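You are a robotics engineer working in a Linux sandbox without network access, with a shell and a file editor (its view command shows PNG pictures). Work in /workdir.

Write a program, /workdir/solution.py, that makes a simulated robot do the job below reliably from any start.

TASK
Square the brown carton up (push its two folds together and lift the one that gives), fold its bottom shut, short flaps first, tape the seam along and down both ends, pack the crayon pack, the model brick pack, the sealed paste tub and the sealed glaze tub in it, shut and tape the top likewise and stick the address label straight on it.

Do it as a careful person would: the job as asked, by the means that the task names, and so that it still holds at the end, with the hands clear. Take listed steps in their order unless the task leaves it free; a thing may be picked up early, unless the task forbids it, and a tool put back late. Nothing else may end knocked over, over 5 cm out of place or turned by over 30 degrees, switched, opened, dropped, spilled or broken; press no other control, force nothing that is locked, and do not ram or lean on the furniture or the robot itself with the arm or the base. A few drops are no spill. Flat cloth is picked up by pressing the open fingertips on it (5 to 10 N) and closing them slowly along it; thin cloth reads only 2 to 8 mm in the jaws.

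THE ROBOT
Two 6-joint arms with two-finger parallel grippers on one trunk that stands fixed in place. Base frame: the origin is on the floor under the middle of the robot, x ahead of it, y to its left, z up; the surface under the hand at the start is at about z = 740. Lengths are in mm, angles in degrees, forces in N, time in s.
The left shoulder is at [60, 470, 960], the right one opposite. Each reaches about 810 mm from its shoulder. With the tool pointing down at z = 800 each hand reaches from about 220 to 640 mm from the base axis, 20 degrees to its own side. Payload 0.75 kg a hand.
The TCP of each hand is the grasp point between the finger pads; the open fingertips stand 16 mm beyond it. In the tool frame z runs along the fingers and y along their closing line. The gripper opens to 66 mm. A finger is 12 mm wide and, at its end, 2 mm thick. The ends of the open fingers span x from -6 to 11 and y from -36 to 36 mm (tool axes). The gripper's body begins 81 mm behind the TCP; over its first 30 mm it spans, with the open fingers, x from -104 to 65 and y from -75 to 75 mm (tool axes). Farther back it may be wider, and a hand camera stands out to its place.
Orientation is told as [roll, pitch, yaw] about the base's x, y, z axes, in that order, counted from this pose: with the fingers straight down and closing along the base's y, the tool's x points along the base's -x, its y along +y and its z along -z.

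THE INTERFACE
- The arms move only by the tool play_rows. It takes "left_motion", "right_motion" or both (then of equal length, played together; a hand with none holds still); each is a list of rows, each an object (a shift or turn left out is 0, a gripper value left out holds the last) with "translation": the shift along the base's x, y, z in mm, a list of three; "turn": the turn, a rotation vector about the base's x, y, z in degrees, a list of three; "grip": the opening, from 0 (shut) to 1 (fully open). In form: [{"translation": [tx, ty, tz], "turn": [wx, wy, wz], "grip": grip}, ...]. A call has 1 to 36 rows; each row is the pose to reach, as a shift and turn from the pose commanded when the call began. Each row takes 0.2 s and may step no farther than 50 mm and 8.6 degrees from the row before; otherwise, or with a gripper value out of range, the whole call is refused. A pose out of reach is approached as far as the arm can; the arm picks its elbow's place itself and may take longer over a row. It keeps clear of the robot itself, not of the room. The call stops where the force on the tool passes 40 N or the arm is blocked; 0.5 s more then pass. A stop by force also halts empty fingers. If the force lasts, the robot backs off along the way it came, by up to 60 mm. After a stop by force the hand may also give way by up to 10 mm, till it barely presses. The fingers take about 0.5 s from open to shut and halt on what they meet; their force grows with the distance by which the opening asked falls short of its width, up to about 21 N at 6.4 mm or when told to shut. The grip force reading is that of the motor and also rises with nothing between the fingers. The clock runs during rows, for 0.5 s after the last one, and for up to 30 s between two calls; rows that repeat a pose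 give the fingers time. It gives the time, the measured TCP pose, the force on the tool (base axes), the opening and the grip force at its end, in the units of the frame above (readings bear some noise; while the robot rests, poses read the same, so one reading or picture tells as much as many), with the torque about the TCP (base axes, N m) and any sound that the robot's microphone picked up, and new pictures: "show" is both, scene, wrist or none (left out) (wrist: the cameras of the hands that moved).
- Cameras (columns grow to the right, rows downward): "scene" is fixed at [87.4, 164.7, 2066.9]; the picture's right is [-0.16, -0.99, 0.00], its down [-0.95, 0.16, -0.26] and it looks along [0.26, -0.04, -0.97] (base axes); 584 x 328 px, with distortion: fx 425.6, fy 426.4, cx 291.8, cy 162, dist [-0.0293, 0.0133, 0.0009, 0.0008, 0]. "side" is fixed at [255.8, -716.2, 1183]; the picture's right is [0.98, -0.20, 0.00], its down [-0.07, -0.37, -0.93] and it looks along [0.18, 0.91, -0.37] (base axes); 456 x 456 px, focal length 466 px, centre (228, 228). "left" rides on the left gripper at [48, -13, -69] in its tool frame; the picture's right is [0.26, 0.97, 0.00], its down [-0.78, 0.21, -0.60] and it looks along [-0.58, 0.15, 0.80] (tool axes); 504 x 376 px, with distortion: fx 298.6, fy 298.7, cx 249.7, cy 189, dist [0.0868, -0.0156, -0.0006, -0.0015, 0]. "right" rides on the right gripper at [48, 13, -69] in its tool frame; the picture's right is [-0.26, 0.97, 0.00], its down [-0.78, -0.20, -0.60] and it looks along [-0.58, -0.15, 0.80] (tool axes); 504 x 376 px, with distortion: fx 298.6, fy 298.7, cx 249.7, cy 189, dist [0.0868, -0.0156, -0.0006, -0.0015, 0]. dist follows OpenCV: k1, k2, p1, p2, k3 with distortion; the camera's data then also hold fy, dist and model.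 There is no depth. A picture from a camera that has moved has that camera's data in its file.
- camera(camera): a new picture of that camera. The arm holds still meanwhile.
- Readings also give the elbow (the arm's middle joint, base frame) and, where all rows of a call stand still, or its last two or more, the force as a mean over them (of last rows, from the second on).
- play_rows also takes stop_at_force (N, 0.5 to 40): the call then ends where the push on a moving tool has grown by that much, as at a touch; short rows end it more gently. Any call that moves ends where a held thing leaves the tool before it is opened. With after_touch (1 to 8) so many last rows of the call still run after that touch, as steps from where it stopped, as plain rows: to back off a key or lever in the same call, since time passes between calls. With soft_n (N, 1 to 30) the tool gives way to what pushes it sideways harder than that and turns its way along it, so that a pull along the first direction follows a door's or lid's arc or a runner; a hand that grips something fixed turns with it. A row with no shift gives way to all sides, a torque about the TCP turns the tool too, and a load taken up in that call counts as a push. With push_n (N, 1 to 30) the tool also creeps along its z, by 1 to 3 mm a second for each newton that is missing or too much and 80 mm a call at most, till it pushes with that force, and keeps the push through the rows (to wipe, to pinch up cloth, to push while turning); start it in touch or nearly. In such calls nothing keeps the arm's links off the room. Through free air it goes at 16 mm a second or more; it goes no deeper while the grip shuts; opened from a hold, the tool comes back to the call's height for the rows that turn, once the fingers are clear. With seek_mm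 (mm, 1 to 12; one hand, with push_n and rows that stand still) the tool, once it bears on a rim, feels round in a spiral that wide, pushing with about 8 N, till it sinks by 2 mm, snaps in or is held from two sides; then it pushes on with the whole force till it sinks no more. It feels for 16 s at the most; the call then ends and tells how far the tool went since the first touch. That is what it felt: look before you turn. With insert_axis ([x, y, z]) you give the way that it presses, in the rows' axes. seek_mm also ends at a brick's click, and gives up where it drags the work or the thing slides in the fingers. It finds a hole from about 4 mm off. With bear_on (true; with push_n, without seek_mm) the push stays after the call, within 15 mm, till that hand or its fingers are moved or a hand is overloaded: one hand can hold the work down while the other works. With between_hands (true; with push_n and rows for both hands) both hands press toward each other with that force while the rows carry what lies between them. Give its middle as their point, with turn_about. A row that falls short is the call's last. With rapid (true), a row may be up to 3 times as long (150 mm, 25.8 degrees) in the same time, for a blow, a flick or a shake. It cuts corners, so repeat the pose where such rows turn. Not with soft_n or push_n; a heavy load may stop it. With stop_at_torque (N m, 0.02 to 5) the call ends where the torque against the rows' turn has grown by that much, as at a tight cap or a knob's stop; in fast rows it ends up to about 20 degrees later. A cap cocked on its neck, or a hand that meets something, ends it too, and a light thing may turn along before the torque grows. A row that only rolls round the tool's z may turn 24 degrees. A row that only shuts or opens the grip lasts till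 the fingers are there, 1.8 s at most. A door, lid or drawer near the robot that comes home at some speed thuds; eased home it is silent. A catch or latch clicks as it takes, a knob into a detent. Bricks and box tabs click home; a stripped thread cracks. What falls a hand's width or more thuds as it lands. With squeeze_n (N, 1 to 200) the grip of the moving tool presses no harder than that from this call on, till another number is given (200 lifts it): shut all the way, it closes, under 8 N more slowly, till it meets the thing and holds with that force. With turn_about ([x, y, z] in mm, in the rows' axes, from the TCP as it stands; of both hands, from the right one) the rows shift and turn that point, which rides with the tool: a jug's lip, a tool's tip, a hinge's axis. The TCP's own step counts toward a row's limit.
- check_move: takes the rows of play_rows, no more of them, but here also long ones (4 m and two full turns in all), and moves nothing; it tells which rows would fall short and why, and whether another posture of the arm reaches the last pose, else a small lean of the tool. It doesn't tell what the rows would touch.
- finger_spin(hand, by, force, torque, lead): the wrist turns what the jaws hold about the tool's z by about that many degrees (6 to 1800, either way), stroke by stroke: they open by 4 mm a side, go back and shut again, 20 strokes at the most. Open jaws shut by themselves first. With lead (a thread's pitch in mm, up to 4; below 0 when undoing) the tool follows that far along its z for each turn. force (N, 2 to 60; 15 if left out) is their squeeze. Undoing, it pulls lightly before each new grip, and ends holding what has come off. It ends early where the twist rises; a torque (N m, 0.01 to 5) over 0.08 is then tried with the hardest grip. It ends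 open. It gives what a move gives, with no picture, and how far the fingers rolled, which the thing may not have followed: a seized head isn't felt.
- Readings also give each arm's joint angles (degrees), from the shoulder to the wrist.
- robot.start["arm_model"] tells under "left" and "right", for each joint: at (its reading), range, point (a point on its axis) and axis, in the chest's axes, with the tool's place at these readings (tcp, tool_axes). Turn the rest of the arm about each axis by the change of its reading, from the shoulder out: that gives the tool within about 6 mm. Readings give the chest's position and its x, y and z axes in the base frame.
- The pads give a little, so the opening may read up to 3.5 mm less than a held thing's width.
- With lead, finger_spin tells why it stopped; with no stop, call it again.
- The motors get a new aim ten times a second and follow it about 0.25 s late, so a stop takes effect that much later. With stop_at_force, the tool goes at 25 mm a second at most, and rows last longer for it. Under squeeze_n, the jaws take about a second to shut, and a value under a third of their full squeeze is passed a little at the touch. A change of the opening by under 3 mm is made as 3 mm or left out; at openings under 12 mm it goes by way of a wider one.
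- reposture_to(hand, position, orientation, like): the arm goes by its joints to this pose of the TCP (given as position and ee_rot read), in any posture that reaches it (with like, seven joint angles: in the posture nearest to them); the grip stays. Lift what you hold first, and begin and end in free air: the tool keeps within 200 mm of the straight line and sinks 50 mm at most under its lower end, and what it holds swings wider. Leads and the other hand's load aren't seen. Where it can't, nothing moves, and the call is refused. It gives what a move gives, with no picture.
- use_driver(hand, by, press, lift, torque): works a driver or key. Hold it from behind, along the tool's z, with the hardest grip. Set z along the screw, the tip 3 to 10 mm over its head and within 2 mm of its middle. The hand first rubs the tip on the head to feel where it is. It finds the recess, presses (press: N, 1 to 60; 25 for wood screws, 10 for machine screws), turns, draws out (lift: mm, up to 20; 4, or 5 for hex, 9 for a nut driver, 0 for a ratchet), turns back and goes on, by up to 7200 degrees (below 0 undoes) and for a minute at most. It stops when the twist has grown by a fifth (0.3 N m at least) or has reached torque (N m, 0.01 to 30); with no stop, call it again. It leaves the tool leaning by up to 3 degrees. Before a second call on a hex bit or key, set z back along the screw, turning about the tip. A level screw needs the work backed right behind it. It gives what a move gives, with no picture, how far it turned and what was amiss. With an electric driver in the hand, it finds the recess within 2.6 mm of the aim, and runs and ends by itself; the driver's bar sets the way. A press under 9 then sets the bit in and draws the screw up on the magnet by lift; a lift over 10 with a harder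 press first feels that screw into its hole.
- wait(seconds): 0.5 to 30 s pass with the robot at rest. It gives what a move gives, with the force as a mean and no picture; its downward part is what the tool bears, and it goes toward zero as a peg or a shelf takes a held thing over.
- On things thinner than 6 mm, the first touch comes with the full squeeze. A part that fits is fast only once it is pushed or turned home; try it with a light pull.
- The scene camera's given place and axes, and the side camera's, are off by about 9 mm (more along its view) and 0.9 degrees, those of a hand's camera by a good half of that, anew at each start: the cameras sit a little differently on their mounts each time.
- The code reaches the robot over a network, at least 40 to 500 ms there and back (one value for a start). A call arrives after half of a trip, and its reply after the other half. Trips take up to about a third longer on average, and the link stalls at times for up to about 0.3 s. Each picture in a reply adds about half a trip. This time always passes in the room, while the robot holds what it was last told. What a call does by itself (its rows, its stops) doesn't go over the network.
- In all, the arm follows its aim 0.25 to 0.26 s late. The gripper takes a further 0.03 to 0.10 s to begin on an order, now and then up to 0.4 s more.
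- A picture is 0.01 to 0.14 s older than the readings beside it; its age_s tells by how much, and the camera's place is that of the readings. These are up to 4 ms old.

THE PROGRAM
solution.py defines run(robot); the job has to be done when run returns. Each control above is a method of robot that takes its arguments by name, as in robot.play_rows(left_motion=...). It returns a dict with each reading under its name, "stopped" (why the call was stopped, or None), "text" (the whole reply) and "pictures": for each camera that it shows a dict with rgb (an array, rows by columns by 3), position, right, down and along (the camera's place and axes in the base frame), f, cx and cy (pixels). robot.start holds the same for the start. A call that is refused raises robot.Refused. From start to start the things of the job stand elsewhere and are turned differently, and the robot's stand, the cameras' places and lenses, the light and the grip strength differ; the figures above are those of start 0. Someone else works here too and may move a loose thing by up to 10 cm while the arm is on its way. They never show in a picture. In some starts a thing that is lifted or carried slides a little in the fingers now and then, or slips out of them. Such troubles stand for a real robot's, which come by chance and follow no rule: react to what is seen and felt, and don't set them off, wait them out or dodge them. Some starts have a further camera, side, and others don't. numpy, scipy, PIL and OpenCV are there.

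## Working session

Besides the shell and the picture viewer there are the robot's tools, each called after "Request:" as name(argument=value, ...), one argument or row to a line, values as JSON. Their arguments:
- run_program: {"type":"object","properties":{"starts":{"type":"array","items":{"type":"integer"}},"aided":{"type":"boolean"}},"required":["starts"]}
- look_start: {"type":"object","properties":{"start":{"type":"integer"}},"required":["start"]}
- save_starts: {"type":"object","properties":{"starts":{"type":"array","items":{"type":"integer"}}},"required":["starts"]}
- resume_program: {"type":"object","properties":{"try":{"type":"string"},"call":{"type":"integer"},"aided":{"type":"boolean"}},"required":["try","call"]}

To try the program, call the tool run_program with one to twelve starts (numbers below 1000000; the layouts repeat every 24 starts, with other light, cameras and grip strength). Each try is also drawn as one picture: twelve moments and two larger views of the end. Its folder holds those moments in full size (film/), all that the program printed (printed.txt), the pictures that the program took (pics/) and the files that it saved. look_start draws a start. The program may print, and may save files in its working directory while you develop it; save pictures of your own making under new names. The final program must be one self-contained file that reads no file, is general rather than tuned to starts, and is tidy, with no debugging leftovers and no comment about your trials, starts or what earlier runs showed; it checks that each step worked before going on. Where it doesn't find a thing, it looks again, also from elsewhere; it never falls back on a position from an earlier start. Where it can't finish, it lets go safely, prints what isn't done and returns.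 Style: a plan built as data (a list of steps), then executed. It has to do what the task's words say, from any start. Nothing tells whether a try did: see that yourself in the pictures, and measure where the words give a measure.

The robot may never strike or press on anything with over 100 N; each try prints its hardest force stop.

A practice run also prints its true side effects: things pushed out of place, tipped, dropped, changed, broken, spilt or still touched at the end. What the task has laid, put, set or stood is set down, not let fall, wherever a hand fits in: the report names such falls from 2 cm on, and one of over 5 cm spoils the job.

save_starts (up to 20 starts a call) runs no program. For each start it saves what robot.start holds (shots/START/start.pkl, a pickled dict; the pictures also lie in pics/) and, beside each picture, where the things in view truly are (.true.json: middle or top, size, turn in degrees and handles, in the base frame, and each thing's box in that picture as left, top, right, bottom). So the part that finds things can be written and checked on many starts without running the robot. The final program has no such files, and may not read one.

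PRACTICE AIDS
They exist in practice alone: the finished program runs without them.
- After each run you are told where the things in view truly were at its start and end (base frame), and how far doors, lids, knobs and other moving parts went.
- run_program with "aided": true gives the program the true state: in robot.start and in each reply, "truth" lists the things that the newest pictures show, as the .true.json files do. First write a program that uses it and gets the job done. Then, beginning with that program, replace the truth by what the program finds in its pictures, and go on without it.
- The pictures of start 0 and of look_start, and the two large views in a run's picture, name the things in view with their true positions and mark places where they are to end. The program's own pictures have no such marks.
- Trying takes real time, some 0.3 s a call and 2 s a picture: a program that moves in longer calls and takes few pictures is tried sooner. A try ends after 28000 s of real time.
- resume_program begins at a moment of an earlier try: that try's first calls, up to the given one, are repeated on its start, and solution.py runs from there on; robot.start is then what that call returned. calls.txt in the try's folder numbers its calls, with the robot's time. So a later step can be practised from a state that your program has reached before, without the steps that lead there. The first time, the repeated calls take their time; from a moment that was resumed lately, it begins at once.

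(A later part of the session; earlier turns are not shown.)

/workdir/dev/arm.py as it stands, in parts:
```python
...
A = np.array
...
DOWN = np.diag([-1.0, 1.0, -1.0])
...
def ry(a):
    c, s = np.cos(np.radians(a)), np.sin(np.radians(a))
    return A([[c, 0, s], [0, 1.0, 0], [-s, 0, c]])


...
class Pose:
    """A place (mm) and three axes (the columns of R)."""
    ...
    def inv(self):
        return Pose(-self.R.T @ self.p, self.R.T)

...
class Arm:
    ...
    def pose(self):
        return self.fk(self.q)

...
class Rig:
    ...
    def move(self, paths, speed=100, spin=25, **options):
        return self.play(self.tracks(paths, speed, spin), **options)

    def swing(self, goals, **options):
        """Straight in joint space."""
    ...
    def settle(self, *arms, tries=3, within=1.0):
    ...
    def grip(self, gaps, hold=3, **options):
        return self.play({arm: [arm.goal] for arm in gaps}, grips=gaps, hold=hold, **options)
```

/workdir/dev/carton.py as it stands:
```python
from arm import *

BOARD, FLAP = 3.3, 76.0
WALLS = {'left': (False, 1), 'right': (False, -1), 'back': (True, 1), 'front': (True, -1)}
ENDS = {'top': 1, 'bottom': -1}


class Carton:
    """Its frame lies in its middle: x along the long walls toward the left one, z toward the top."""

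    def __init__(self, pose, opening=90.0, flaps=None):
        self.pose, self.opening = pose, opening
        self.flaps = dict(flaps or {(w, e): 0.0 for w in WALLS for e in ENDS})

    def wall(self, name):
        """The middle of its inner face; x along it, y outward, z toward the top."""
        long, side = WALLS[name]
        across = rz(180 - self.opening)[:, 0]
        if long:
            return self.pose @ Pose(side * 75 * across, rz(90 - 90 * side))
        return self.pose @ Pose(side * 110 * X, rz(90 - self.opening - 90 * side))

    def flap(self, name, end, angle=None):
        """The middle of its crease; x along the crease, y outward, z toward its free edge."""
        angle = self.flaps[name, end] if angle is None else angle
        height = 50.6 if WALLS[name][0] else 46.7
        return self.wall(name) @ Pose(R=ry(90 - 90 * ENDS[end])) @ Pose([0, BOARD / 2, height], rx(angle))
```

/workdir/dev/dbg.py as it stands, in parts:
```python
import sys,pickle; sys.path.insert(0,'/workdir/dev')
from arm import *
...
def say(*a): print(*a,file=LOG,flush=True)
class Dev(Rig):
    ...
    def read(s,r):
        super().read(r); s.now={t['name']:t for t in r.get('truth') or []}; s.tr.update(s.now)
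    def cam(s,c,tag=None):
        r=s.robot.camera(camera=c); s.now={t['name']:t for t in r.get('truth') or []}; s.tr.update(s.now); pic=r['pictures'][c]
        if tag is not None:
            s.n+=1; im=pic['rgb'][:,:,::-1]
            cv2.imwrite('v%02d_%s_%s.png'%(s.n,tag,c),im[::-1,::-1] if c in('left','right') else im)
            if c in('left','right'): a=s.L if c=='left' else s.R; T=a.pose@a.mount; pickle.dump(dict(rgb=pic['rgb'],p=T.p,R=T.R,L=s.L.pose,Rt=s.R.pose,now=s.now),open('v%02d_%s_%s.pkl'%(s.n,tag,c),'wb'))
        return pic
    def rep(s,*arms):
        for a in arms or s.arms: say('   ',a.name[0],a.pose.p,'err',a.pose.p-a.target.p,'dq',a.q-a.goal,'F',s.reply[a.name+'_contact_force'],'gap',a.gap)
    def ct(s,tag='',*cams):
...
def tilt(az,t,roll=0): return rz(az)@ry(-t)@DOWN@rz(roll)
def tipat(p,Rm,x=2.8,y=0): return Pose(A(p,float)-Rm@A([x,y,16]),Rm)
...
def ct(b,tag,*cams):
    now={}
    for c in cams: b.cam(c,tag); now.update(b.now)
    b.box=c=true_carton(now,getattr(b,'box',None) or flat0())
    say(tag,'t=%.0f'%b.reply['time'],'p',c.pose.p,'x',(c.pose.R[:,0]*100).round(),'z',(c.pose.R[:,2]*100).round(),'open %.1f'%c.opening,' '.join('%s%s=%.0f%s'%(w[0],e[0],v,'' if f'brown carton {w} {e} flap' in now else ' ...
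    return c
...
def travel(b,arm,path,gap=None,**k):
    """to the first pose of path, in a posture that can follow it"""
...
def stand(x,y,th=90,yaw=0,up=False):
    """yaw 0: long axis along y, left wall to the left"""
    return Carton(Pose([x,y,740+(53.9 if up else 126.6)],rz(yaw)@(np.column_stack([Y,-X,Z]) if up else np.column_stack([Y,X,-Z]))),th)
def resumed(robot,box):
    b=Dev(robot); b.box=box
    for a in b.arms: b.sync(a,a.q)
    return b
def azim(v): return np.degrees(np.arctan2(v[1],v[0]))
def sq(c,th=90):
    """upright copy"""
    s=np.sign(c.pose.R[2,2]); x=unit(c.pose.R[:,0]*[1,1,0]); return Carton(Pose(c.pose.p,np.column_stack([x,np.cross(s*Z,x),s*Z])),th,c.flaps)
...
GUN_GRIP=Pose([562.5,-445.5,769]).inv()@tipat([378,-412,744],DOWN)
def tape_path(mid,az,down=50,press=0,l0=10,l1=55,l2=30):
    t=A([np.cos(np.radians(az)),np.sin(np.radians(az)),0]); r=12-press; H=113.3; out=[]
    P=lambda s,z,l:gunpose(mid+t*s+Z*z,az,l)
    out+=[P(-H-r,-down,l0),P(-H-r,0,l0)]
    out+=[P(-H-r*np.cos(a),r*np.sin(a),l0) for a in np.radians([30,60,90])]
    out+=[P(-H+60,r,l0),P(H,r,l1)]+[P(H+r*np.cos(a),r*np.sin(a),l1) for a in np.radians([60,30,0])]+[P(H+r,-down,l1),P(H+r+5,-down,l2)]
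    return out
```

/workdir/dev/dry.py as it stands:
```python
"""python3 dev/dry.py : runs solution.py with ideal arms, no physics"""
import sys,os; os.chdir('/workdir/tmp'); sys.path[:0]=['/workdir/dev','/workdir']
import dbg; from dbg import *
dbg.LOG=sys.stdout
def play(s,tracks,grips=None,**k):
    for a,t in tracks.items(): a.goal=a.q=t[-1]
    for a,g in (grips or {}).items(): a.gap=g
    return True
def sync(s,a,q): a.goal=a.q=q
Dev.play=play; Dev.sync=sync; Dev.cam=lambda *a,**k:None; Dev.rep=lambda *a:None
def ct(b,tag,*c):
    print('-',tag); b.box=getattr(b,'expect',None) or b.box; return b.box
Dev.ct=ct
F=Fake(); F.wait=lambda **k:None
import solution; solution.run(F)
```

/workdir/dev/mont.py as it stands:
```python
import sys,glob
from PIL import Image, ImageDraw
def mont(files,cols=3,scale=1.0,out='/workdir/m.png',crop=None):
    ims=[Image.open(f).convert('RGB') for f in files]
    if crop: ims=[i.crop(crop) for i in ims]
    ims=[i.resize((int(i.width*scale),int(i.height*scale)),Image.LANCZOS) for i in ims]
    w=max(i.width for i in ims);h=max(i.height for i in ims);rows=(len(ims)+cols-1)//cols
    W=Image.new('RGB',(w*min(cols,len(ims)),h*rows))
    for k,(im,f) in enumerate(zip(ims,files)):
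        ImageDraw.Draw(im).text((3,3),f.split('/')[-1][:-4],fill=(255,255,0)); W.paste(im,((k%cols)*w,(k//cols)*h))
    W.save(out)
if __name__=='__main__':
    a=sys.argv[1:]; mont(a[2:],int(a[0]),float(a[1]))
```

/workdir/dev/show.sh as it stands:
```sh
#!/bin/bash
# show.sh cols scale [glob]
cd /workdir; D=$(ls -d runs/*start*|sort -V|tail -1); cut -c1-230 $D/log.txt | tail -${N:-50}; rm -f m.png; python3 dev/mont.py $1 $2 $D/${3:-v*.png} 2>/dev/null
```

```bash
cd /workdir; dev/show.sh 3 0.8 'v*_[bf][or]*_side.png'; tail -1 runs/038*/calls.txt
```

```text
start t=354 p [ 430.5 -105.3  866.4] x [-31.  95.  -0.] z [  -0.   -0. -100.] open 89.5 lt=0 lb=86 rt=-0 rb=89 bt=0? bb=-0 ft=0? fb=-1 rms 0.2
  travel r 2 [ 26.  48.  36.  43.  88. -76.] [ 28.  30.  79.  47.  67. -92.] clear 1 ('back', 'bottom')
  travel l 2 [ 63.  40.  51.   5.  54. -13.] [ 55.  47.  50.  13.  49. -25.] clear 1 ('front', 'bottom')
a15 t=369 p [ 430.9 -103.5  866.4] x [-19.  98.   0.] z [  -0.    0. -100.] open 91.6 lt=0 lb=86 rt=-0? rb=89 bt=1 bb=19 ft=1 fb=23 rms 0.2
    l [ 374.8 -111.8  987.5] err [ 9.9  6.2 -3. ] dq [-0.9 -0.2  0.8 -0.3 -0.6  0.6] F [-11.0, 8.9, 1.2] gap 0.0
    r [494.7 -94.3 990.1] err [-1.4 -1.8 -0.4] dq [-0.  -0.3  0.5 -0.3  0.1 -0.5] F [20.8, 9.4, 3.2] gap 0.0
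a30 t=370 p [ 431.6 -105.1  866.5] x [-19.  98.   0.] z [   0.    0. -100.] open 90.9 lt=0 lb=86 rt=-0? rb=89 bt=1 bb=31 ft=1 fb=32 rms 0.3
    l [ 382.4 -111.   984. ] err [ 3.7  2.5 -0. ] dq [-0.4 -0.2  0.5  0.2 -0.4  0.3] F [-12.1, 9.2, 3.0] gap 0.0
    r [482.6 -99.5 984.6] err [ 0.4 -2.5  0.6] dq [-0.3 -0.2  0.1 -0.1  0.2 -0.3] F [19.6, 7.3, 3.8] gap 0.0
a45 t=372 p [ 430.6 -105.5  866.4] x [-19.  98.   0.] z [   0.    0. -100.] open 90.6 lt=0 lb=87 rt=-0? rb=89 bt=0 bb=45 ft=1 fb=48 rms 0.2
    l [ 394.2 -108.2  973.2] err [ 4.1  1.6 -0.7] dq [-0.4 -0.   0.3  0.1 -0.6  0.5] F [-4.4, -2.1, 6.7] gap 0.0
    r [ 470.2 -102.6  976.2] err [-0.6 -1.9  2.3] dq [-0.1 -0.5  0.4 -0.1  0.  -0.1] F [17.4, 6.9, 3.2] gap 0.0
a60 t=373 p [ 430.6 -105.5  866.4] x [-19.  98.  -0.] z [   0.   -0. -100.] open 90.6 lt=0? lb=88 rt=-0? rb=89 bt=0 bb=61 ft=1 fb=68 rms 0.2
    l [ 403.3 -104.5  957.1] err [ 4.9  2.6 -4.1] dq [-0.4  0.4 -0.1 -0.4  0.   0.6] F [-0.7, -4.2, 8.6] gap 0.0
    r [ 460.9 -104.4  963.9] err [-1.7 -1.   2.8] dq [-0.  -0.6  0.6  0.  -0.1 -0.4] F [13.6, 6.9, 5.1] gap 0.0
a75 t=374 p [ 431.6 -105.2  866.5] x [-19.  98.   0.] z [  -0.    0. -100.] open 90.6 lt=0? lb=89 rt=-0? rb=89 bt=1 bb=76 ft=1 fb=82 rms 0.3
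    l [ 408.2 -103.2  943.7] err [ 5.3  2.5 -3.1] dq [-0.5  0.5 -0.6 -0.2  0.3 -0.6] F [0.2, -2.6, 8.7] gap 0.0
    r [ 456.  -105.2  950.3] err [-2.1 -0.4  3.5] dq [-0.  -0.6  0.4  0.2  0.2  0.5] F [11.1, 4.0, 5.8] gap 0.0
a88 t=375 p [ 433.  -105.3  866.4] x [-19.  98.  -0.] z [  -0.   -0. -100.] open 90.7 lt=0? lb=90 rt=-0? rb=90 bt=2 bb=90 ft=-1 fb=90 rms 0.2
    l [ 410.5 -102.7  934.8] err [7.  2.7 0.8] dq [-0.6  0.3 -0.6  0.1  0.2 -1.1] F [3.7, -4.6, 15.1] gap 0.0
    r [ 456.4 -105.4  935.4] err [-1.  -0.3  1.4] dq [-0.  -0.4  0.4  0.2 -0.1  1.3] F [1.0, -0.5, 9.5] gap 0.0
free t=383 p [427.5 -93.  866.4] x [-11.  99.   0.] z [  -0.    0. -100.] open 87.4 lt=0 lb=90 rt=-0? rb=90 bt=2? bb=52 ft=0 fb=52 rms 0.2
241 383.0 s camera
```

```bash
cd /workdir
cat > solution.py <<'E'
import sys; sys.path.insert(0,'/workdir/dev')
from dbg import *
def run(robot):
    b=resumed(robot,stand(430,-105,90,17)); L,R=b.arms; e='bottom'; b.box.flaps['left',e]=b.box.flaps['right',e]=88; c=sq(b.ct('start','scene','side'))
    az=azim(c.pose.R[:,0]); t=c.pose.R[:,0]
    F=lambda ang,out=4.5,r=62:{a:tipat(c.flap(w,e,ang)([0,out,r])+t*s*13*np.cos(np.radians(ang)),tilt(z,40,0)) for a,w,z,s in((R,'back',az,1),(L,'front',az+180,-1))}
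    N=lambda ang,f=7:{a:-c.flap(w,e,ang).R[:,1]*f for a,w in((R,'back'),(L,'front'))}
    O=lambda ang:F(ang,9*np.cos(np.radians(ang))+1,62-ang/8)
    for a in(R,L): b.travel(a,[F(0,24)[a],F(45)[a],F(92)[a]],gap=0)
    b.move(F(0,16)); b.settle(L,R)
    for ang in(15,30,45,60,75,88): b.move(O(ang),speed=40,forces=N(ang))
    b.ct('shut','scene'); robot.wait(seconds=4)
    for ang,f in((70,3),(50,0),(35,0)): b.move(O(ang),speed=40,forces=N(ang,f))
    b.move({a:a.target+[0,0,40] for a in b.arms}); b.box.flaps['back',e]=b.box.flaps['front',e]=52; c=sq(b.ct('free','scene','side'))
    G=tipat([378,-412,744],DOWN)
    b.travel(R,[G+[0,0,90],G],gap=60); b.move({R:G+[0,0,20]}); b.settle(R); b.move({R:G},speed=40); b.grip({R:0},hold=4)
    R.load=(.3,GUN_GRIP.inv()([-110,35,0])); b.move({R:G+[0,0,120]},speed=60); b.rep(R); b.cam('right','gun')
    az=azim(c.pose.R[:,0]); t=c.pose.R[:,0]; mid=c.pose([0,0,-52.3])
    path=[p@GUN_GRIP for p in tape_path(mid,az)]
    del b.fixed['gun']
    b.travel(R,[path[0]+(-t*50)]+path); b.cam('right','gun'); b.cam('side','gun')
    H=lambda z:tipat(mid+t*75+Z*z,tilt(az+180,30,0),7.7)
    b.travel(L,[H(70),H(-5)],gap=66); b.move({L:H(38)}); b.settle(L)
    b.move({L:H(0)},speed=25,forces={L:-Z*26}); b.ct('held','scene','side'); b.rep()
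E
sed -i 's/b=Dev(robot); b.box=box/b=Dev(robot); b.box=box; b.fixed=fixed22()/' dev/dbg.py; python3 dev/dry.py
```

```text
- start
  travel r 2 [ 28.  52.  28.  43.  90. -72.] [ 28.  30.  80.  47.  67. -92.] clear 9 ('back', 'bottom')
  travel l 2 [ 64.  43.  45.   5.  56. -13.] [ 55.  46.  50.  14.  50. -27.] clear 9 ('front', 'bottom')
- shut
- free
  travel r 2 [  9.   8. 124.   4.  48.  12.] [  9.  22. 127.   4.  31.  12.] clear 36 gun
  travel r 1 [  29.   -1.  134. -158.   44.  -20.] [  74.   37.   76. -100.   60.  -90.] clear 71 front
  travel l 1 [ 52.  36.  51.   9.  69. -25.] [ 52.  37.  63.  11.  56. -28.] clear 29 ('front', 'bottom')
- held
```

```bash
cd /workdir; cat >> dev/dbg.py <<'E'
GUN_BALLS=A([(0,0,z,14) for z in(-18,0,18)]+[(-14,22,z,9) for z in(-20,0,20)]+[(-45,12,0,30)]+[(-105.5+30*np.cos(a),60.5+30*np.sin(a),0,32) for a in np.arange(6)*np.pi/3]+[(a,33.5,0,19) for a in(-180,-215,-250,-280)],float)
def hold_gun(b,grip=GUN_GRIP):
    b.R.load=(.3,grip.inv()([-110,35,0])); b.R.carried=np.column_stack([grip.inv()(GUN_BALLS[:,:3]),GUN_BALLS[:,3]]); b.fixed.pop('gun',None)
E
python3 - <<'E'
s=open('solution.py').read()
s=s.replace("R.load=(.3,GUN_GRIP.inv()([-110,35,0]));","hold_gun(b);").replace("    del b.fixed['gun']\n","")
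open('solution.py','w').write(s)
E
python3 dev/dry.py
```

```text
- start
  travel r 2 [ 28.  52.  28.  43.  90. -72.] [ 28.  30.  80.  47.  67. -92.] clear 9 ('back', 'bottom')
  travel l 2 [ 64.  43.  45.   5.  56. -13.] [ 55.  46.  50.  14.  50. -27.] clear 9 ('front', 'bottom')
- shut
- free
  travel r 2 [  9.   8. 124.   4.  48.  12.] [  9.  22. 127.   4.  31.  12.] clear 36 gun
  travel r 1 [  29.   -1.  134. -158.   44.  -20.] [  74.   37.   76. -100.   60.  -90.] clear 36 right
  travel l 1 [ 52.  36.  51.   9.  69. -25.] [ 52.  37.  63.  11.  56. -28.] clear 29 ('front', 'bottom')
- held
```

Request:
resume_program(
  try="036_start22",
  call=210,
  aided=true,
)

```text
start 22: the program crashed; ended at 400 s after 40 calls; force stops 0; side effects: tape gun is still touched; tape gun does not stay where it was left; picture: runs/039_start22/film.png
truly, at the start (base frame, mm): crayon pack middle [305.0, 290.0, 758.0], turned -90.0 degrees; brown carton inside top [350.0, -10.0, 818.0], turned -90.0 degrees; model brick pack middle [395.0, 200.0, 765.0], turned -90.0 degrees; sealed paste tub middle [395.0, 310.0, 768.0], turned -90.0 degrees; sealed glaze tub middle [305.0, 182.0, 767.0], turned -90.0 degrees; address label middle [529.0, 245.0, 815.0], turned -90.0 degrees; label feeder middle [555.0, 245.0, 777.0], turned -90.0 degrees; brown carton left bottom flap middle [310.0, 25.0, 748.0], turned to 0.0 degrees (shut 90.0, open 0.0); brown carton front bottom flap middle [306.0, -10.0, 742.0], turned to 0.0 degrees (shut 90.0, open 0.0); brown carton left wall middle [395.0, 25.0, 748.0], turned to 2.0 degrees (shut 90.0, open 0.0); order parts board middle [350.0, 250.0, 744.0], turned -90.0 degrees; brown carton back wall middle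 [395.0, -160.0, 751.0], turned to 178.0 degrees (shut 90.0, open 0.0); brown carton back bottom flap middle [306.0, -160.0, 751.0], turned to 0.0 degrees (shut 90.0, open 0.0); brown carton left top flap middle [480.0, 25.0, 748.0], turned to 0.0 degrees (shut 90.0, open 0.0); brown carton front top flap middle [484.0, -10.0, 742.0], turned to 0.0 degrees (shut 90.0, open 0.0); brown carton right bottom flap middle [310.0, -195.0, 744.0], turned to -0.0 degrees (shut 90.0, open 0.0)
truly, at the end (base frame, mm): brown carton middle [358.0, -123.0, 866.0], turned -76.0 degrees; crayon pack middle [305.0, 290.0, 758.0], turned -90.0 degrees; brown carton inside top [433.0, -104.0, 911.0], turned -76.0 degrees; model brick pack middle [395.0, 200.0, 765.0], turned -90.0 degrees; sealed paste tub middle [395.0, 310.0, 768.0], turned -90.0 degrees; address label middle [529.0, 245.0, 815.0], turned -90.0 degrees; red tape gun middle [422.0, -395.0, 887.0], turned 0.0 degrees; brown carton front bottom flap middle [385.0, -116.0, 943.0], turned to 46.4 degrees (shut 90.0, open 0.0); brown carton back bottom flap middle [479.0, -96.0, 941.0], turned to 51.3 degrees (shut 90.0, open 0.0); brown carton right bottom flap middle [453.0, -177.0, 914.0], turned to 89.1 degrees (shut 90.0, open 0.0); brown carton left bottom flap middle [414.0, -35.0, 914.0], turned to 88.1 degrees (shut 90.0, open 0.0); brown carton right wall middle [461.0, -214.0, 866.0], turned to 88.3 degrees (shut 90.0, open 0.0); brown carton left wall middle [406.0, 3.0, 866.0], turned to 88.3 degrees (shut 90.0, open 0.0); brown carton back wall middle [508.0, -89.0, 866.0], turned to 91.7 degrees (shut 90.0, open 0.0); brown carton right top flap middle [461.0, -214.0, 782.0], turned to -0.0 degrees (shut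 90.0, open 0.0); brown carton front top flap middle [359.0, -123.0, 778.0], turned to 0.1 degrees (shut 90.0, open 0.0)
truly, parts that move: brown carton left bottom flap turns from 90 (shut) to 0 (open) degrees: 0 at the start, 0 to 90 on the way, 88.1 at the end; brown carton front bottom flap turns from 90 (shut) to 0 (open) degrees: 0 at the start, -0.7 to 82.3 on the way, 46.4 at the end; brown carton left wall turns from 90 (shut) to 0 (open) degrees: 2 at the start, 2 to 90.9 on the way, 88.3 at the end; brown carton back wall turns from 90 (shut) to 0 (open) degrees: 178 at the start, 89.1 to 178 on the way, 91.7 at the end; brown carton back bottom flap turns from 90 (shut) to 0 (open) degrees: 0 at the start, -0.1 to 90.3 on the way, 51.3 at the end; brown carton left top flap turns from 90 (shut) to 0 (open) degrees: 0 at the start, 0 to 0.4 on the way, 0.4 at the end; brown carton front top flap turns from 90 (shut) to 0 (open) degrees: 0 at the start, 0 to 2.6 on the way, 0.1 at the end; brown carton right bottom flap turns from 90 (shut) to 0 (open) degrees: -0 at the start, -0 to 90 on the way, 89.1 at the end
Traceback (most recent call last):
  File "solution.py", line 20, in run
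    b.travel(R,[path[0]+(-t*50)]+path); b.cam('right','gun'); b.cam('side','gun')
    ~~~~~~~~^^^^^^^^^^^^^^^^^^^^^^^^^^
  File "/workdir/dev/dbg.py", line 124, in travel
    for q in way: b.sync(arm,q)
                  ~~~~~~^^^^^^^
  File "/workdir/dev/arm.py", line 196, in sync
    self.read(self.robot.reposture_to(hand=arm.name, position=arm.aim.p.tolist(), orientation=angles.tolist(), like=np.insert(q, 2, 0).tolist()))
              ~~~~~~~~~~~~~~~~~~~~~~~^^^^^^^^^^^^^^^^^^^^^^^^^^^^^^^^^^^^^^^^^^^^^^^^^^^^^^^^^^^^^^^^^^^^^^^^^^^^^^^^^^^^^^^^^^^^^^^^^^^^^^^^^^^
Refused: it found no way there; nothing moved
```

```bash
cd /workdir; dev/show.sh 3 0.8 'v*_[gh][ue]*[tde].png'; tail -1 runs/039*/calls.txt
```

```text
start t=354 p [ 430.5 -105.3  866.4] x [-31.  95.  -0.] z [  -0.   -0. -100.] open 89.5 lt=0 lb=86 rt=-0 rb=89 bt=0? bb=-0 ft=0? fb=-1 rms 0.2
  travel r 2 [ 28.  54.  24.  43.  91. -72.] [ 28.  30.  79.  47.  68. -92.] clear 8 ('back', 'bottom')
  travel l 2 [ 64.  44.  44.   4.  56. -12.] [ 55.  46.  50.  13.  49. -25.] clear 8 ('front', 'bottom')
shut t=374 p [ 430.5 -105.3  866.3] x [-25.  97.  -0.] z [  -0.   -0. -100.] open 87.5 lt=0? lb=90 rt=-0 rb=90 bt=1 bb=90 ft=1 fb=82 rms 0.3
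free t=384 p [ 433.3 -105.8  866.4] x [-25.  97.  -0.] z [   0.    0. -100.] open 88.3 lt=0 lb=88 rt=-0? rb=89 bt=2 bb=51 ft=0 fb=46 rms 0.2
  travel r 2 [  9.   8. 124.   4.  48.  12.] [  9.  22. 127.   4.  31.  12.] clear 36 gun
    r [ 383.3 -412.   884.3] err [2.5 0.  4.3] dq [ 0.1 -0.4 -0.5 -0.3  0.3  0.6] F [1.6, 0.9, -10.8] gap 21.9
  travel r 1 [  31.   -1.  135. -152.   46.  -24.] [ 74.  40.  71. -98.  62. -93.] clear 36 right
249 400.1 s camera
```

View /workdir/m.png

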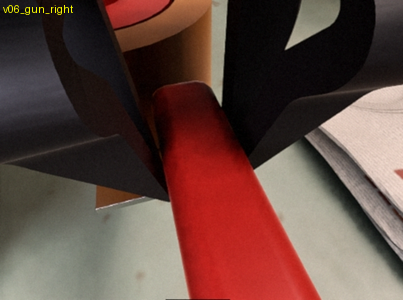

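```bash
cd /workdir; python3 - <<'E'
s=open('dev/dbg.py').read()
s=s.replace("""    for q in way: b.sync(arm,q)
""","""    for q in way: b.swing({arm:q})
    say('   off',arm.q-arm.goal); b.sync(arm,way[-1])
""")
open('dev/dbg.py','w').write(s)
E
cat > solution.py <<'E'
import sys; sys.path.insert(0,'/workdir/dev')
from dbg import *
def run(robot):
    b=resumed(robot,stand(433,-105,90,14.5)); L,R=b.arms; e='bottom'; b.box.flaps.update({('left',e):88,('right',e):88,('back',e):52,('front',e):52}); hold_gun(b); c=sq(b.ct('start','scene','side'))
    az=azim(c.pose.R[:,0]); t=c.pose.R[:,0]; mid=c.pose([0,0,-52.3])
    path=[p@GUN_GRIP for p in tape_path(mid,az)]
    b.travel(R,[path[0]+(-t*50)]+path); b.settle(R); b.cam('right','gun'); b.cam('side','gun'); say(b.now.get('red tape gun')); b.cam('scene','gun');  say(b.now.get('red tape gun'),(R.pose@GUN_GRIP.inv())([-141.5,50.5,0]))
    H=lambda z:tipat(mid+t*75+Z*z,tilt(az+180,30,0),7.7)
    b.travel(L,[H(70),H(-5)],gap=66); b.move({L:H(38)}); b.settle(L)
    b.move({L:H(0)},speed=25,forces={L:-Z*26}); b.ct('held','scene','side'); b.rep()
E
python3 dev/dry.py 2>&1 | tail -3
```

```text
  travel l 1 [ 51.  38.  49.  11.  70. -28.] [ 51.  39.  61.  12.  57. -32.] clear 29 ('back', 'bottom')
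   off [0. 0. 0. 0. 0. 0.]
- held
```

Request:
resume_program(
  try="039_start22",
  call=249,
  aided=true,
)

```text
start 22: the program ran to its end; ended at 423 s after 21 calls; force stops 0; side effects: carton back bottom is still touched; carton front bottom is still touched; tape gun is still touched; picture: runs/040_start22/film.png
truly, at the start (base frame, mm): crayon pack middle [305.0, 290.0, 758.0], turned -90.0 degrees; brown carton inside top [350.0, -10.0, 818.0], turned -90.0 degrees; model brick pack middle [395.0, 200.0, 765.0], turned -90.0 degrees; sealed paste tub middle [395.0, 310.0, 768.0], turned -90.0 degrees; sealed glaze tub middle [305.0, 182.0, 767.0], turned -90.0 degrees; address label middle [529.0, 245.0, 815.0], turned -90.0 degrees; label feeder middle [555.0, 245.0, 777.0], turned -90.0 degrees; brown carton left bottom flap middle [310.0, 25.0, 748.0], turned to 0.0 degrees (shut 90.0, open 0.0); brown carton front bottom flap middle [306.0, -10.0, 742.0], turned to 0.0 degrees (shut 90.0, open 0.0); brown carton left wall middle [395.0, 25.0, 748.0], turned to 2.0 degrees (shut 90.0, open 0.0); order parts board middle [350.0, 250.0, 744.0], turned -90.0 degrees; brown carton back wall middle [395.0, -160.0, 751.0], turned to 178.0 degrees (shut 90.0, open 0.0); brown carton back bottom flap middle [306.0, -160.0, 751.0], turned to 0.0 degrees (shut 90.0, open 0.0); brown carton left top flap middle [480.0, 25.0, 748.0], turned to 0.0 degrees (shut 90.0, open 0.0); brown carton front top flap middle [484.0, -10.0, 742.0], turned to 0.0 degrees (shut 90.0, open 0.0); brown carton right bottom flap middle [310.0, -195.0, 744.0], turned to -0.0 degrees (shut 90.0, open 0.0)
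truly, at the end (base frame, mm): brown carton middle [360.0, -123.0, 866.0], turned -76.0 degrees; crayon pack middle [305.0, 290.0, 758.0], turned -90.0 degrees; brown carton inside top [434.0, -104.0, 911.0], turned -76.0 degrees; sealed paste tub middle [395.0, 310.0, 768.0], turned -90.0 degrees; sealed glaze tub middle [305.0, 182.0, 767.0], turned -90.0 degrees; address label middle [529.0, 245.0, 815.0], turned -90.0 degrees; brown carton left bottom flap middle [416.0, -34.0, 913.0], turned to 90.1 degrees (shut 90.0, open 0.0); red tape gun middle [493.0, -297.0, 1023.0], turned -33.0 degrees; brown carton left wall middle [408.0, 3.0, 866.0], turned to 88.4 degrees (shut 90.0, open 0.0); brown carton front bottom flap middle [397.0, -113.0, 917.0], turned to 90.3 degrees (shut 90.0, open 0.0); brown carton back bottom flap middle [473.0, -98.0, 917.0], turned to 90.3 degrees (shut 90.0, open 0.0); brown carton back wall middle [510.0, -88.0, 866.0], turned to 91.6 degrees (shut 90.0, open 0.0); brown carton right bottom flap middle [454.0, -177.0, 913.0], turned to 90.1 degrees (shut 90.0, open 0.0); brown carton front top flap middle [360.0, -123.0, 778.0], turned to -0.6 degrees (shut 90.0, open 0.0); brown carton back top flap middle [508.0, -89.0, 778.0], turned to 2.8 degrees (shut 90.0, open 0.0); brown carton right wall middle [463.0, -214.0, 866.0], turned to 88.4 degrees (shut 90.0, open 0.0)
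truly, parts that move: brown carton left bottom flap turns from 90 (shut) to 0 (open) degrees: 0 at the start, 0 to 90.1 on the way, 90.1 at the end; brown carton front bottom flap turns from 90 (shut) to 0 (open) degrees: 0 at the start, -0.7 to 90.3 on the way, 90.3 at the end; brown carton left wall turns from 90 (shut) to 0 (open) degrees: 2 at the start, 2 to 90.9 on the way, 88.4 at the end; brown carton back wall turns from 90 (shut) to 0 (open) degrees: 178 at the start, 89.1 to 178 on the way, 91.6 at the end; brown carton back bottom flap turns from 90 (shut) to 0 (open) degrees: 0 at the start, -0.1 to 90.3 on the way, 90.3 at the end; brown carton left top flap turns from 90 (shut) to 0 (open) degrees: 0 at the start, 0 to 0.4 on the way, 0.4 at the end; brown carton front top flap turns from 90 (shut) to 0 (open) degrees: 0 at the start, -0.6 to 2.6 on the way, -0.6 at the end; brown carton right bottom flap turns from 90 (shut) to 0 (open) degrees: -0 at the start, -0 to 90.1 on the way, 90.1 at the end
```

```bash
cd /workdir; dev/show.sh 3 0.9 'v*_[gh][ue]*[tde].png'; tail -1 runs/040*/calls.txt
```

```text
start t=402 p [ 433.3 -105.8  866.4] x [-25.  97.  -0.] z [   0.   -0. -100.] open 88.3 lt=0? lb=88 rt=-0 rb=89 bt=0? bb=51 ft=0 fb=46 rms 0.2
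  travel r 1 [  30.   -1.  135. -152.   46.  -24.] [ 74.  40.  71. -98.  62. -93.] clear 36 right
   off [-0.   0.3  0.2  0.4 -0.2  0.7]
{'name': 'red tape gun', 'centre': [493.0, -298.0, 1018.0], 'size': [307.0, 125.0, 58.0], 'yaw': -35.0, 'tilt': 99, 'foot_top_z': [854.0, 1183.0], 'handles': [[471.0, -269.0, 1106.0]]}
{'name': 'red tape gun', 'centre': [493.0, -298.0, 1018.0], 'size': [307.0, 125.0, 58.0], 'yaw': -35.0, 'tilt': 99, 'foot_top_z': [854.0, 1183.0], 'handles': [[471.0, -269.0, 1106.0]]} [ 483.4 -300.3 1016.5]
  travel l 1 [ 51.  38.  48.  11.  71. -28.] [ 51.  39.  61.  13.  58. -32.] clear 22 ('front', 'bottom')
   off [-0.1 -0.   0.4 -0.  -0.3  0.1]
held t=423 p [ 435.1 -105.4  866.4] x [-25.  97.  -0.] z [  -0.   -0. -100.] open 88.4 lt=0? lb=90 rt=-0? rb=90 bt=3 bb=90 ft=-1 fb=90 rms 0.3
    l [416.6 -31.7 935.3] err [ 2.2  0.2 -1.1] dq [-0.2  0.7 -1.2 -0.1  1.  -0.1] F [5.5, -5.0, 31.8] gap 64.9
    r [ 486.7 -274.8 1057.2] err [ 0.8 -0.   3.8] dq [ 0.1 -0.1 -0.3  0.4  0.2 -0.1] F [2.5, 2.1, -9.6] gap 21.9
270 423.0 s camera
```

View /workdir/m.png

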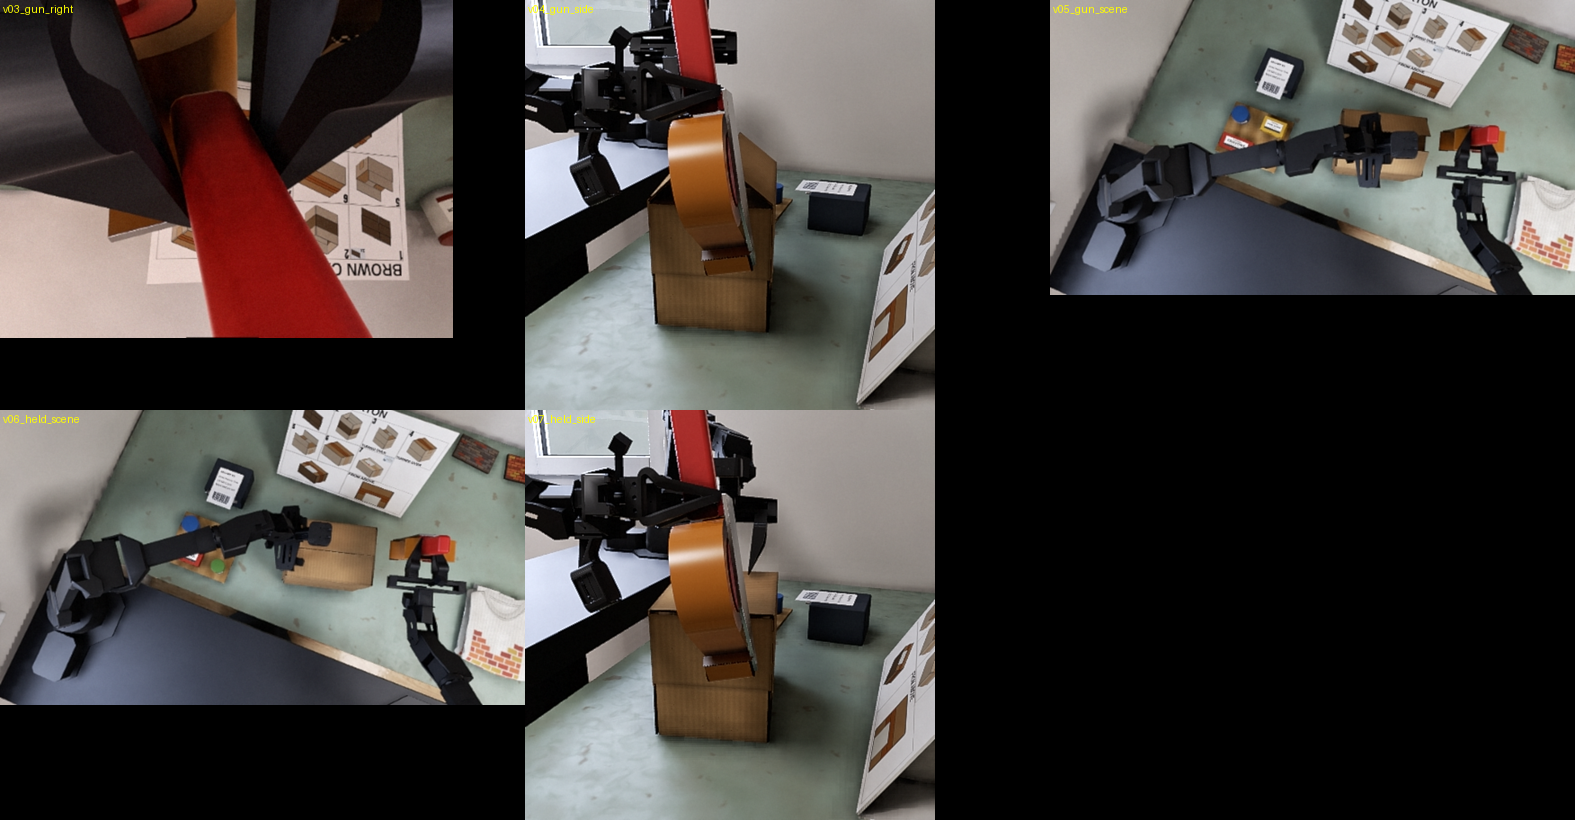

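```bash
cd /workdir; cat >> dev/dbg.py <<'E'
def true_grip(b,tag='',cams=('scene','side')):
    t=None
    for c in cams: b.cam(c,tag or None); t=b.now.get('red tape gun',t)
    if t is None: say('no gun'); return getattr(b,'gg',GUN_GRIP)
    G=lambda x:Pose(GUN_GRIP.p+[x[1],0,x[2]],ry(x[0])@DOWN)
    def res(x):
        g=b.R.pose@G(x).inv(); return np.r_[g([-141.5,50.5,0])-t['centre'],g([-235.5,33.5,0])-t['handles'][0],2*(np.degrees(np.arccos(g.R[2,2]))-t['tilt'])]
    s=least_squares(res,np.zeros(3)); b.gg=G(s.x); say('  grip',s.x,'res',np.abs(s.fun).max().round(1),'roller',(b.R.pose@b.gg.inv()).p); return b.gg
def others(b):
    for n,t in b.now.items():
        if not any(k in n for k in('brown carton','pack','tub','feeder','board','gun','leaflet')): say('   +',t)
E
sed -i 's/^Dev.play=play;/dbg.true_grip=lambda *a,**k:GUN_GRIP; dbg.others=lambda b:None\nDev.play=play;/' dev/dry.py
cat > solution.py <<'E'
import sys; sys.path.insert(0,'/workdir/dev')
from dbg import *
def run(robot):
    b=resumed(robot,stand(433,-105,90,14.5)); L,R=b.arms; e='bottom'; b.box.flaps.update({('left',e):88,('right',e):88,('back',e):90,('front',e):90}); hold_gun(b); c=sq(b.ct('start','scene','side'))
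    az=azim(c.pose.R[:,0]); t=c.pose.R[:,0]; mid=c.pose([0,0,-52.3])
    H=lambda z:tipat(mid+t*75+Z*z,tilt(az+180,30,0),7.7)
    b.move({L:H(0)},speed=25,forces={L:-Z*28}); g=true_grip(b)
    path=[p@g for p in tape_path(mid,az,press=2)]
    b.move({R:path[0]+(-t*20)}); b.settle(R); g=true_grip(b)
    def st(tag):
        b.ct(tag,'side','scene'); true_grip(b,cams=('scene',)); others(b); b.rep(R)
    b.move({R:path[0]},speed=15,forces={R:t*6}); st('wall')
    b.move({R:path[1]},speed=25); st('up')
    b.move({R:path[2:5]},speed=15,forces={R:-Z*10}); st('edge'); b.cam('left','edge')
    b.move({R:path[5]},speed=25); st('top'); b.cam('left','top')
E
python3 dev/dry.py 2>&1 | tail -3
```

```text
  File "/workdir/dev/arm.py", line 251, in tracks
    raise Unreachable(f'{arm.name} {q.round()}')
arm.Unreachable: right [ 32.  -4. 133. 182.  30. -25.]
```

Request:
resume_program(
  try="040_start22",
  call=270,
  aided=true,
)

```text
start 22: the program ran to its end; ended at 442 s after 31 calls; force stops 0; side effects: carton back bottom is still touched; carton front bottom is still touched; tape gun is still touched; picture: runs/041_start22/film.png
truly, at the start (base frame, mm): crayon pack middle [305.0, 290.0, 758.0], turned -90.0 degrees; brown carton inside top [350.0, -10.0, 818.0], turned -90.0 degrees; model brick pack middle [395.0, 200.0, 765.0], turned -90.0 degrees; sealed paste tub middle [395.0, 310.0, 768.0], turned -90.0 degrees; sealed glaze tub middle [305.0, 182.0, 767.0], turned -90.0 degrees; address label middle [529.0, 245.0, 815.0], turned -90.0 degrees; label feeder middle [555.0, 245.0, 777.0], turned -90.0 degrees; brown carton left bottom flap middle [310.0, 25.0, 748.0], turned to 0.0 degrees (shut 90.0, open 0.0); brown carton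 front bottom flap middle [306.0, -10.0, 742.0], turned to 0.0 degrees (shut 90.0, open 0.0); brown carton left wall middle [395.0, 25.0, 748.0], turned to 2.0 degrees (shut 90.0, open 0.0); order parts board middle [350.0, 250.0, 744.0], turned -90.0 degrees; brown carton back wall middle [395.0, -160.0, 751.0], turned to 178.0 degrees (shut 90.0, open 0.0); brown carton back bottom flap middle [306.0, -160.0, 751.0], turned to 0.0 degrees (shut 90.0, open 0.0); brown carton left top flap middle [480.0, 25.0, 748.0], turned to 0.0 degrees (shut 90.0, open 0.0); brown carton front top flap middle [484.0, -10.0, 742.0], turned to 0.0 degrees (shut 90.0, open 0.0); brown carton right bottom flap middle [310.0, -195.0, 744.0], turned to -0.0 degrees (shut 90.0, open 0.0)
truly, at the end (base frame, mm): brown carton middle [357.0, -122.0, 868.0], turned -76.0 degrees; crayon pack middle [305.0, 290.0, 758.0], turned -90.0 degrees; brown carton inside top [431.0, -102.0, 913.0], turned -76.0 degrees; sealed paste tub middle [395.0, 310.0, 768.0], turned -90.0 degrees; sealed glaze tub middle [305.0, 182.0, 767.0], turned -90.0 degrees; address label middle [529.0, 245.0, 815.0], turned -90.0 degrees; brown carton left bottom flap middle [413.0, -33.0, 914.0], turned to 90.1 degrees (shut 90.0, open 0.0); red tape gun middle [468.0, -213.0, 1065.0], turned -83.0 degrees; brown carton left wall middle [405.0, 4.0, 866.0], turned to 88.4 degrees (shut 90.0, open 0.0); brown carton front bottom flap middle [394.0, -112.0, 918.0], turned to 90.3 degrees (shut 90.0, open 0.0); brown carton back bottom flap middle [470.0, -96.0, 919.0], turned to 90.3 degrees (shut 90.0, open 0.0); brown carton back wall middle [507.0, -88.0, 868.0], turned to 91.6 degrees (shut 90.0, open 0.0);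 brown carton right bottom flap middle [451.0, -175.0, 916.0], turned to 90.1 degrees (shut 90.0, open 0.0); brown carton front top flap middle [358.0, -123.0, 779.0], turned to 1.7 degrees (shut 90.0, open 0.0); brown carton back top flap middle [507.0, -89.0, 779.0], turned to 0.4 degrees (shut 90.0, open 0.0); brown carton right wall middle [459.0, -213.0, 870.0], turned to 88.4 degrees (shut 90.0, open 0.0)
truly, parts that move: brown carton left bottom flap turns from 90 (shut) to 0 (open) degrees: 0 at the start, 0 to 90.1 on the way, 90.1 at the end; brown carton front bottom flap turns from 90 (shut) to 0 (open) degrees: 0 at the start, 0 to 90.3 on the way, 90.3 at the end; brown carton left wall turns from 90 (shut) to 0 (open) degrees: 2 at the start, 2 to 88.5 on the way, 88.4 at the end; brown carton back wall turns from 90 (shut) to 0 (open) degrees: 178 at the start, 91.5 to 178 on the way, 91.6 at the end; brown carton back bottom flap turns from 90 (shut) to 0 (open) degrees: 0 at the start, 0 to 90.3 on the way, 90.3 at the end; brown carton left top flap turns from 90 (shut) to 0 (open) degrees: 0 at the start, 0 to 0 on the way, 0 at the end; brown carton front top flap turns from 90 (shut) to 0 (open) degrees: 0 at the start, -0.6 to 1.8 on the way, 1.7 at the end; brown carton right bottom flap turns from 90 (shut) to 0 (open) degrees: -0 at the start, -0 to 90.1 on the way, 90.1 at the end
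```

```bash
cd /workdir; dev/show.sh 3 0.8 'v*_[wuet]*_[sl][ie]??.png'; tail -1 runs/041*/calls.txt
```

```text
start t=425 p [ 435.2 -106.2  866.5] x [-25.  97.   0.] z [  -0.   -0. -100.] open 88.5 lt=0? lb=89 rt=0? rb=89 bt=3 bb=83 ft=-1 fb=83 rms 0.2
  grip [-8.8  1.8  4. ] res 0.4 roller [ 508.8 -263.8  875.2]
  grip [-8.6  2.1  3.6] res 0.8 roller [ 471.7 -246.   872.5]
wall t=432 p [ 432.  -105.8  867.6] x [-25.  97.  -1.] z [   0.   -1. -100.] open 88.4 lt=0? lb=89? rt=-0 rb=90 bt=0 bb=90 ft=2 fb=90 rms 0.2
  grip [-8.4  1.9  3.3] res 0.7 roller [ 460.6 -226.7  866.4]
   + {'name': 'address label', 'centre': [529.0, 245.0, 815.0], 'size': [76.0, 114.0, 0.0], 'yaw': -90.0, 'tilt': 0, 'foot_top_z': [814.0, 816.0]}
    r [ 466.6 -218.2 1049. ] err [-4.3  7.9 -2.7] dq [ 1.2  0.4 -0.   0.3  0.2 -2.7] F [-4.4, -8.4, -2.7] gap 21.9
up t=436 p [ 431.9 -105.6  867.6] x [-25.  97.  -1.] z [   0.   -1. -100.] open 88.4 lt=0? lb=89? rt=-0 rb=90 bt=0 bb=90 ft=2 fb=90 rms 0.2
  grip [-9.1  2.1  3.3] res 0.6 roller [ 463.  -225.4  914.3]
   + {'name': 'address label', 'centre': [529.0, 245.0, 815.0], 'size': [76.0, 114.0, 0.0], 'yaw': -90.0, 'tilt': 0, 'foot_top_z': [814.0, 816.0]}
    r [ 466.2 -216.7 1096.9] err [-4.7  9.4 -4.8] dq [ 1.4  0.6  0.3 -0.7  0.6 -1.9] F [2.2, 1.0, -11.1] gap 21.9
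edge t=438 p [ 431.9 -105.6  867.6] x [-25.  97.  -1.] z [   0.   -1. -100.] open 88.4 lt=0? lb=89? rt=-0 rb=90 bt=0 bb=90 ft=2 fb=90 rms 0.2
  grip [-8.7  1.6  3.5] res 0.3 roller [ 459.9 -226.2  913. ]
   + {'name': 'address label', 'centre': [529.0, 245.0, 815.0], 'size': [76.0, 114.0, 0.0], 'yaw': -90.0, 'tilt': 0, 'foot_top_z': [814.0, 816.0]}
    r [ 470.4 -219.2 1095.8] err [  1.9  -2.8 -15.9] dq [-0.4  1.1  0.9  0.2 -0.2 -1.1] F [-4.3, -8.1, -3.0] gap 21.9
top t=442 p [ 432.  -104.9  868. ] x [-25.  97.  -2.] z [   0.   -2. -100.] open 88.4 lt=0? lb=90 rt=-0? rb=90 bt=0 bb=90 ft=2 fb=90 rms 0.3
  grip [-8.2  1.6  3.1] res 5.1 roller [ 457.7 -201.9  912.1]
   + {'name': 'address label', 'centre': [529.0, 245.0, 815.0], 'size': [76.0, 114.0, 0.0], 'yaw': -90.0, 'tilt': 0, 'foot_top_z': [814.0, 816.0]}
    r [ 467.7 -179.9 1093.8] err [ 14.1 -21.6 -17.9] dq [-2.8  1.   1.2  0.6  0.4 -5.6] F [-3.0, -14.3, -5.7] gap 23.2
301 442.0 s camera
```

View /workdir/m.png

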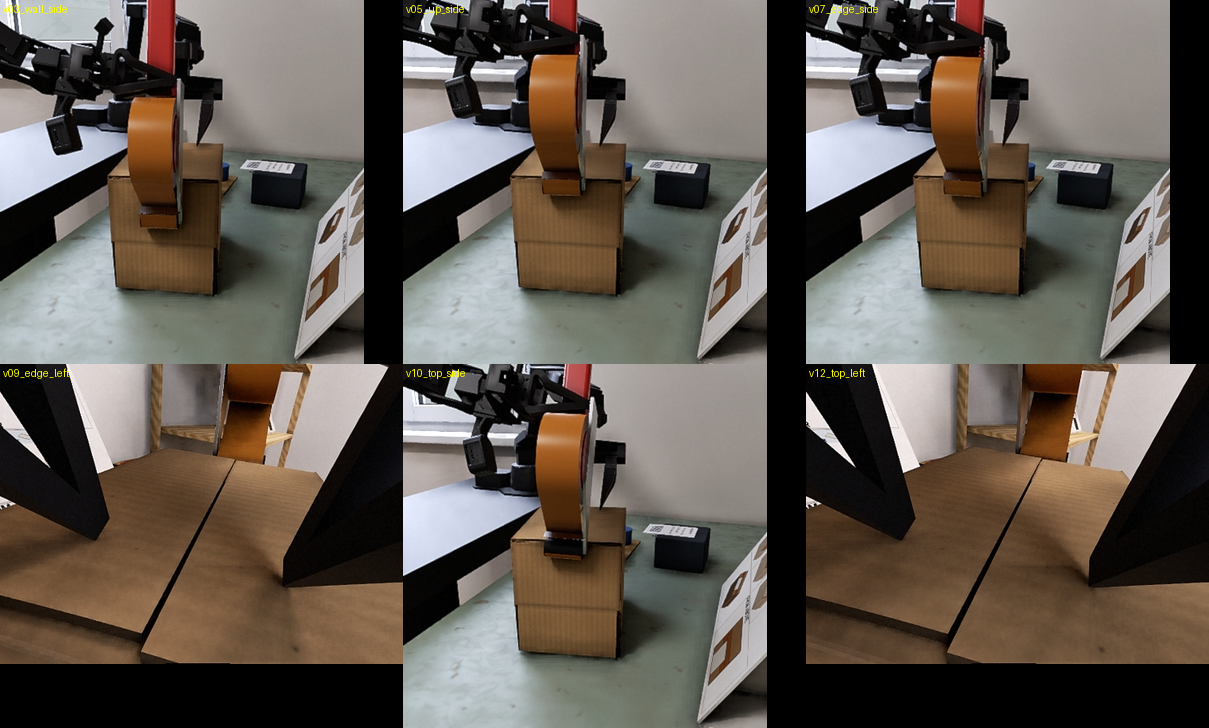

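```bash
cd /workdir; python3 - <<'E'
import cv2,numpy as np,glob
D='runs/041_start22/'
ims=[cv2.resize(cv2.imread(D+f)[y:y+130,x:x+130],None,fx=3.4,fy=3.4,interpolation=cv2.INTER_CUBIC) for f,x,y in(('v03_wall_side.png',135,180),('v05_up_side.png',135,160),('v10_top_side.png',135,160))]
cv2.imwrite('m.png',np.hstack(ims))
E
```

```text
(no output)
```

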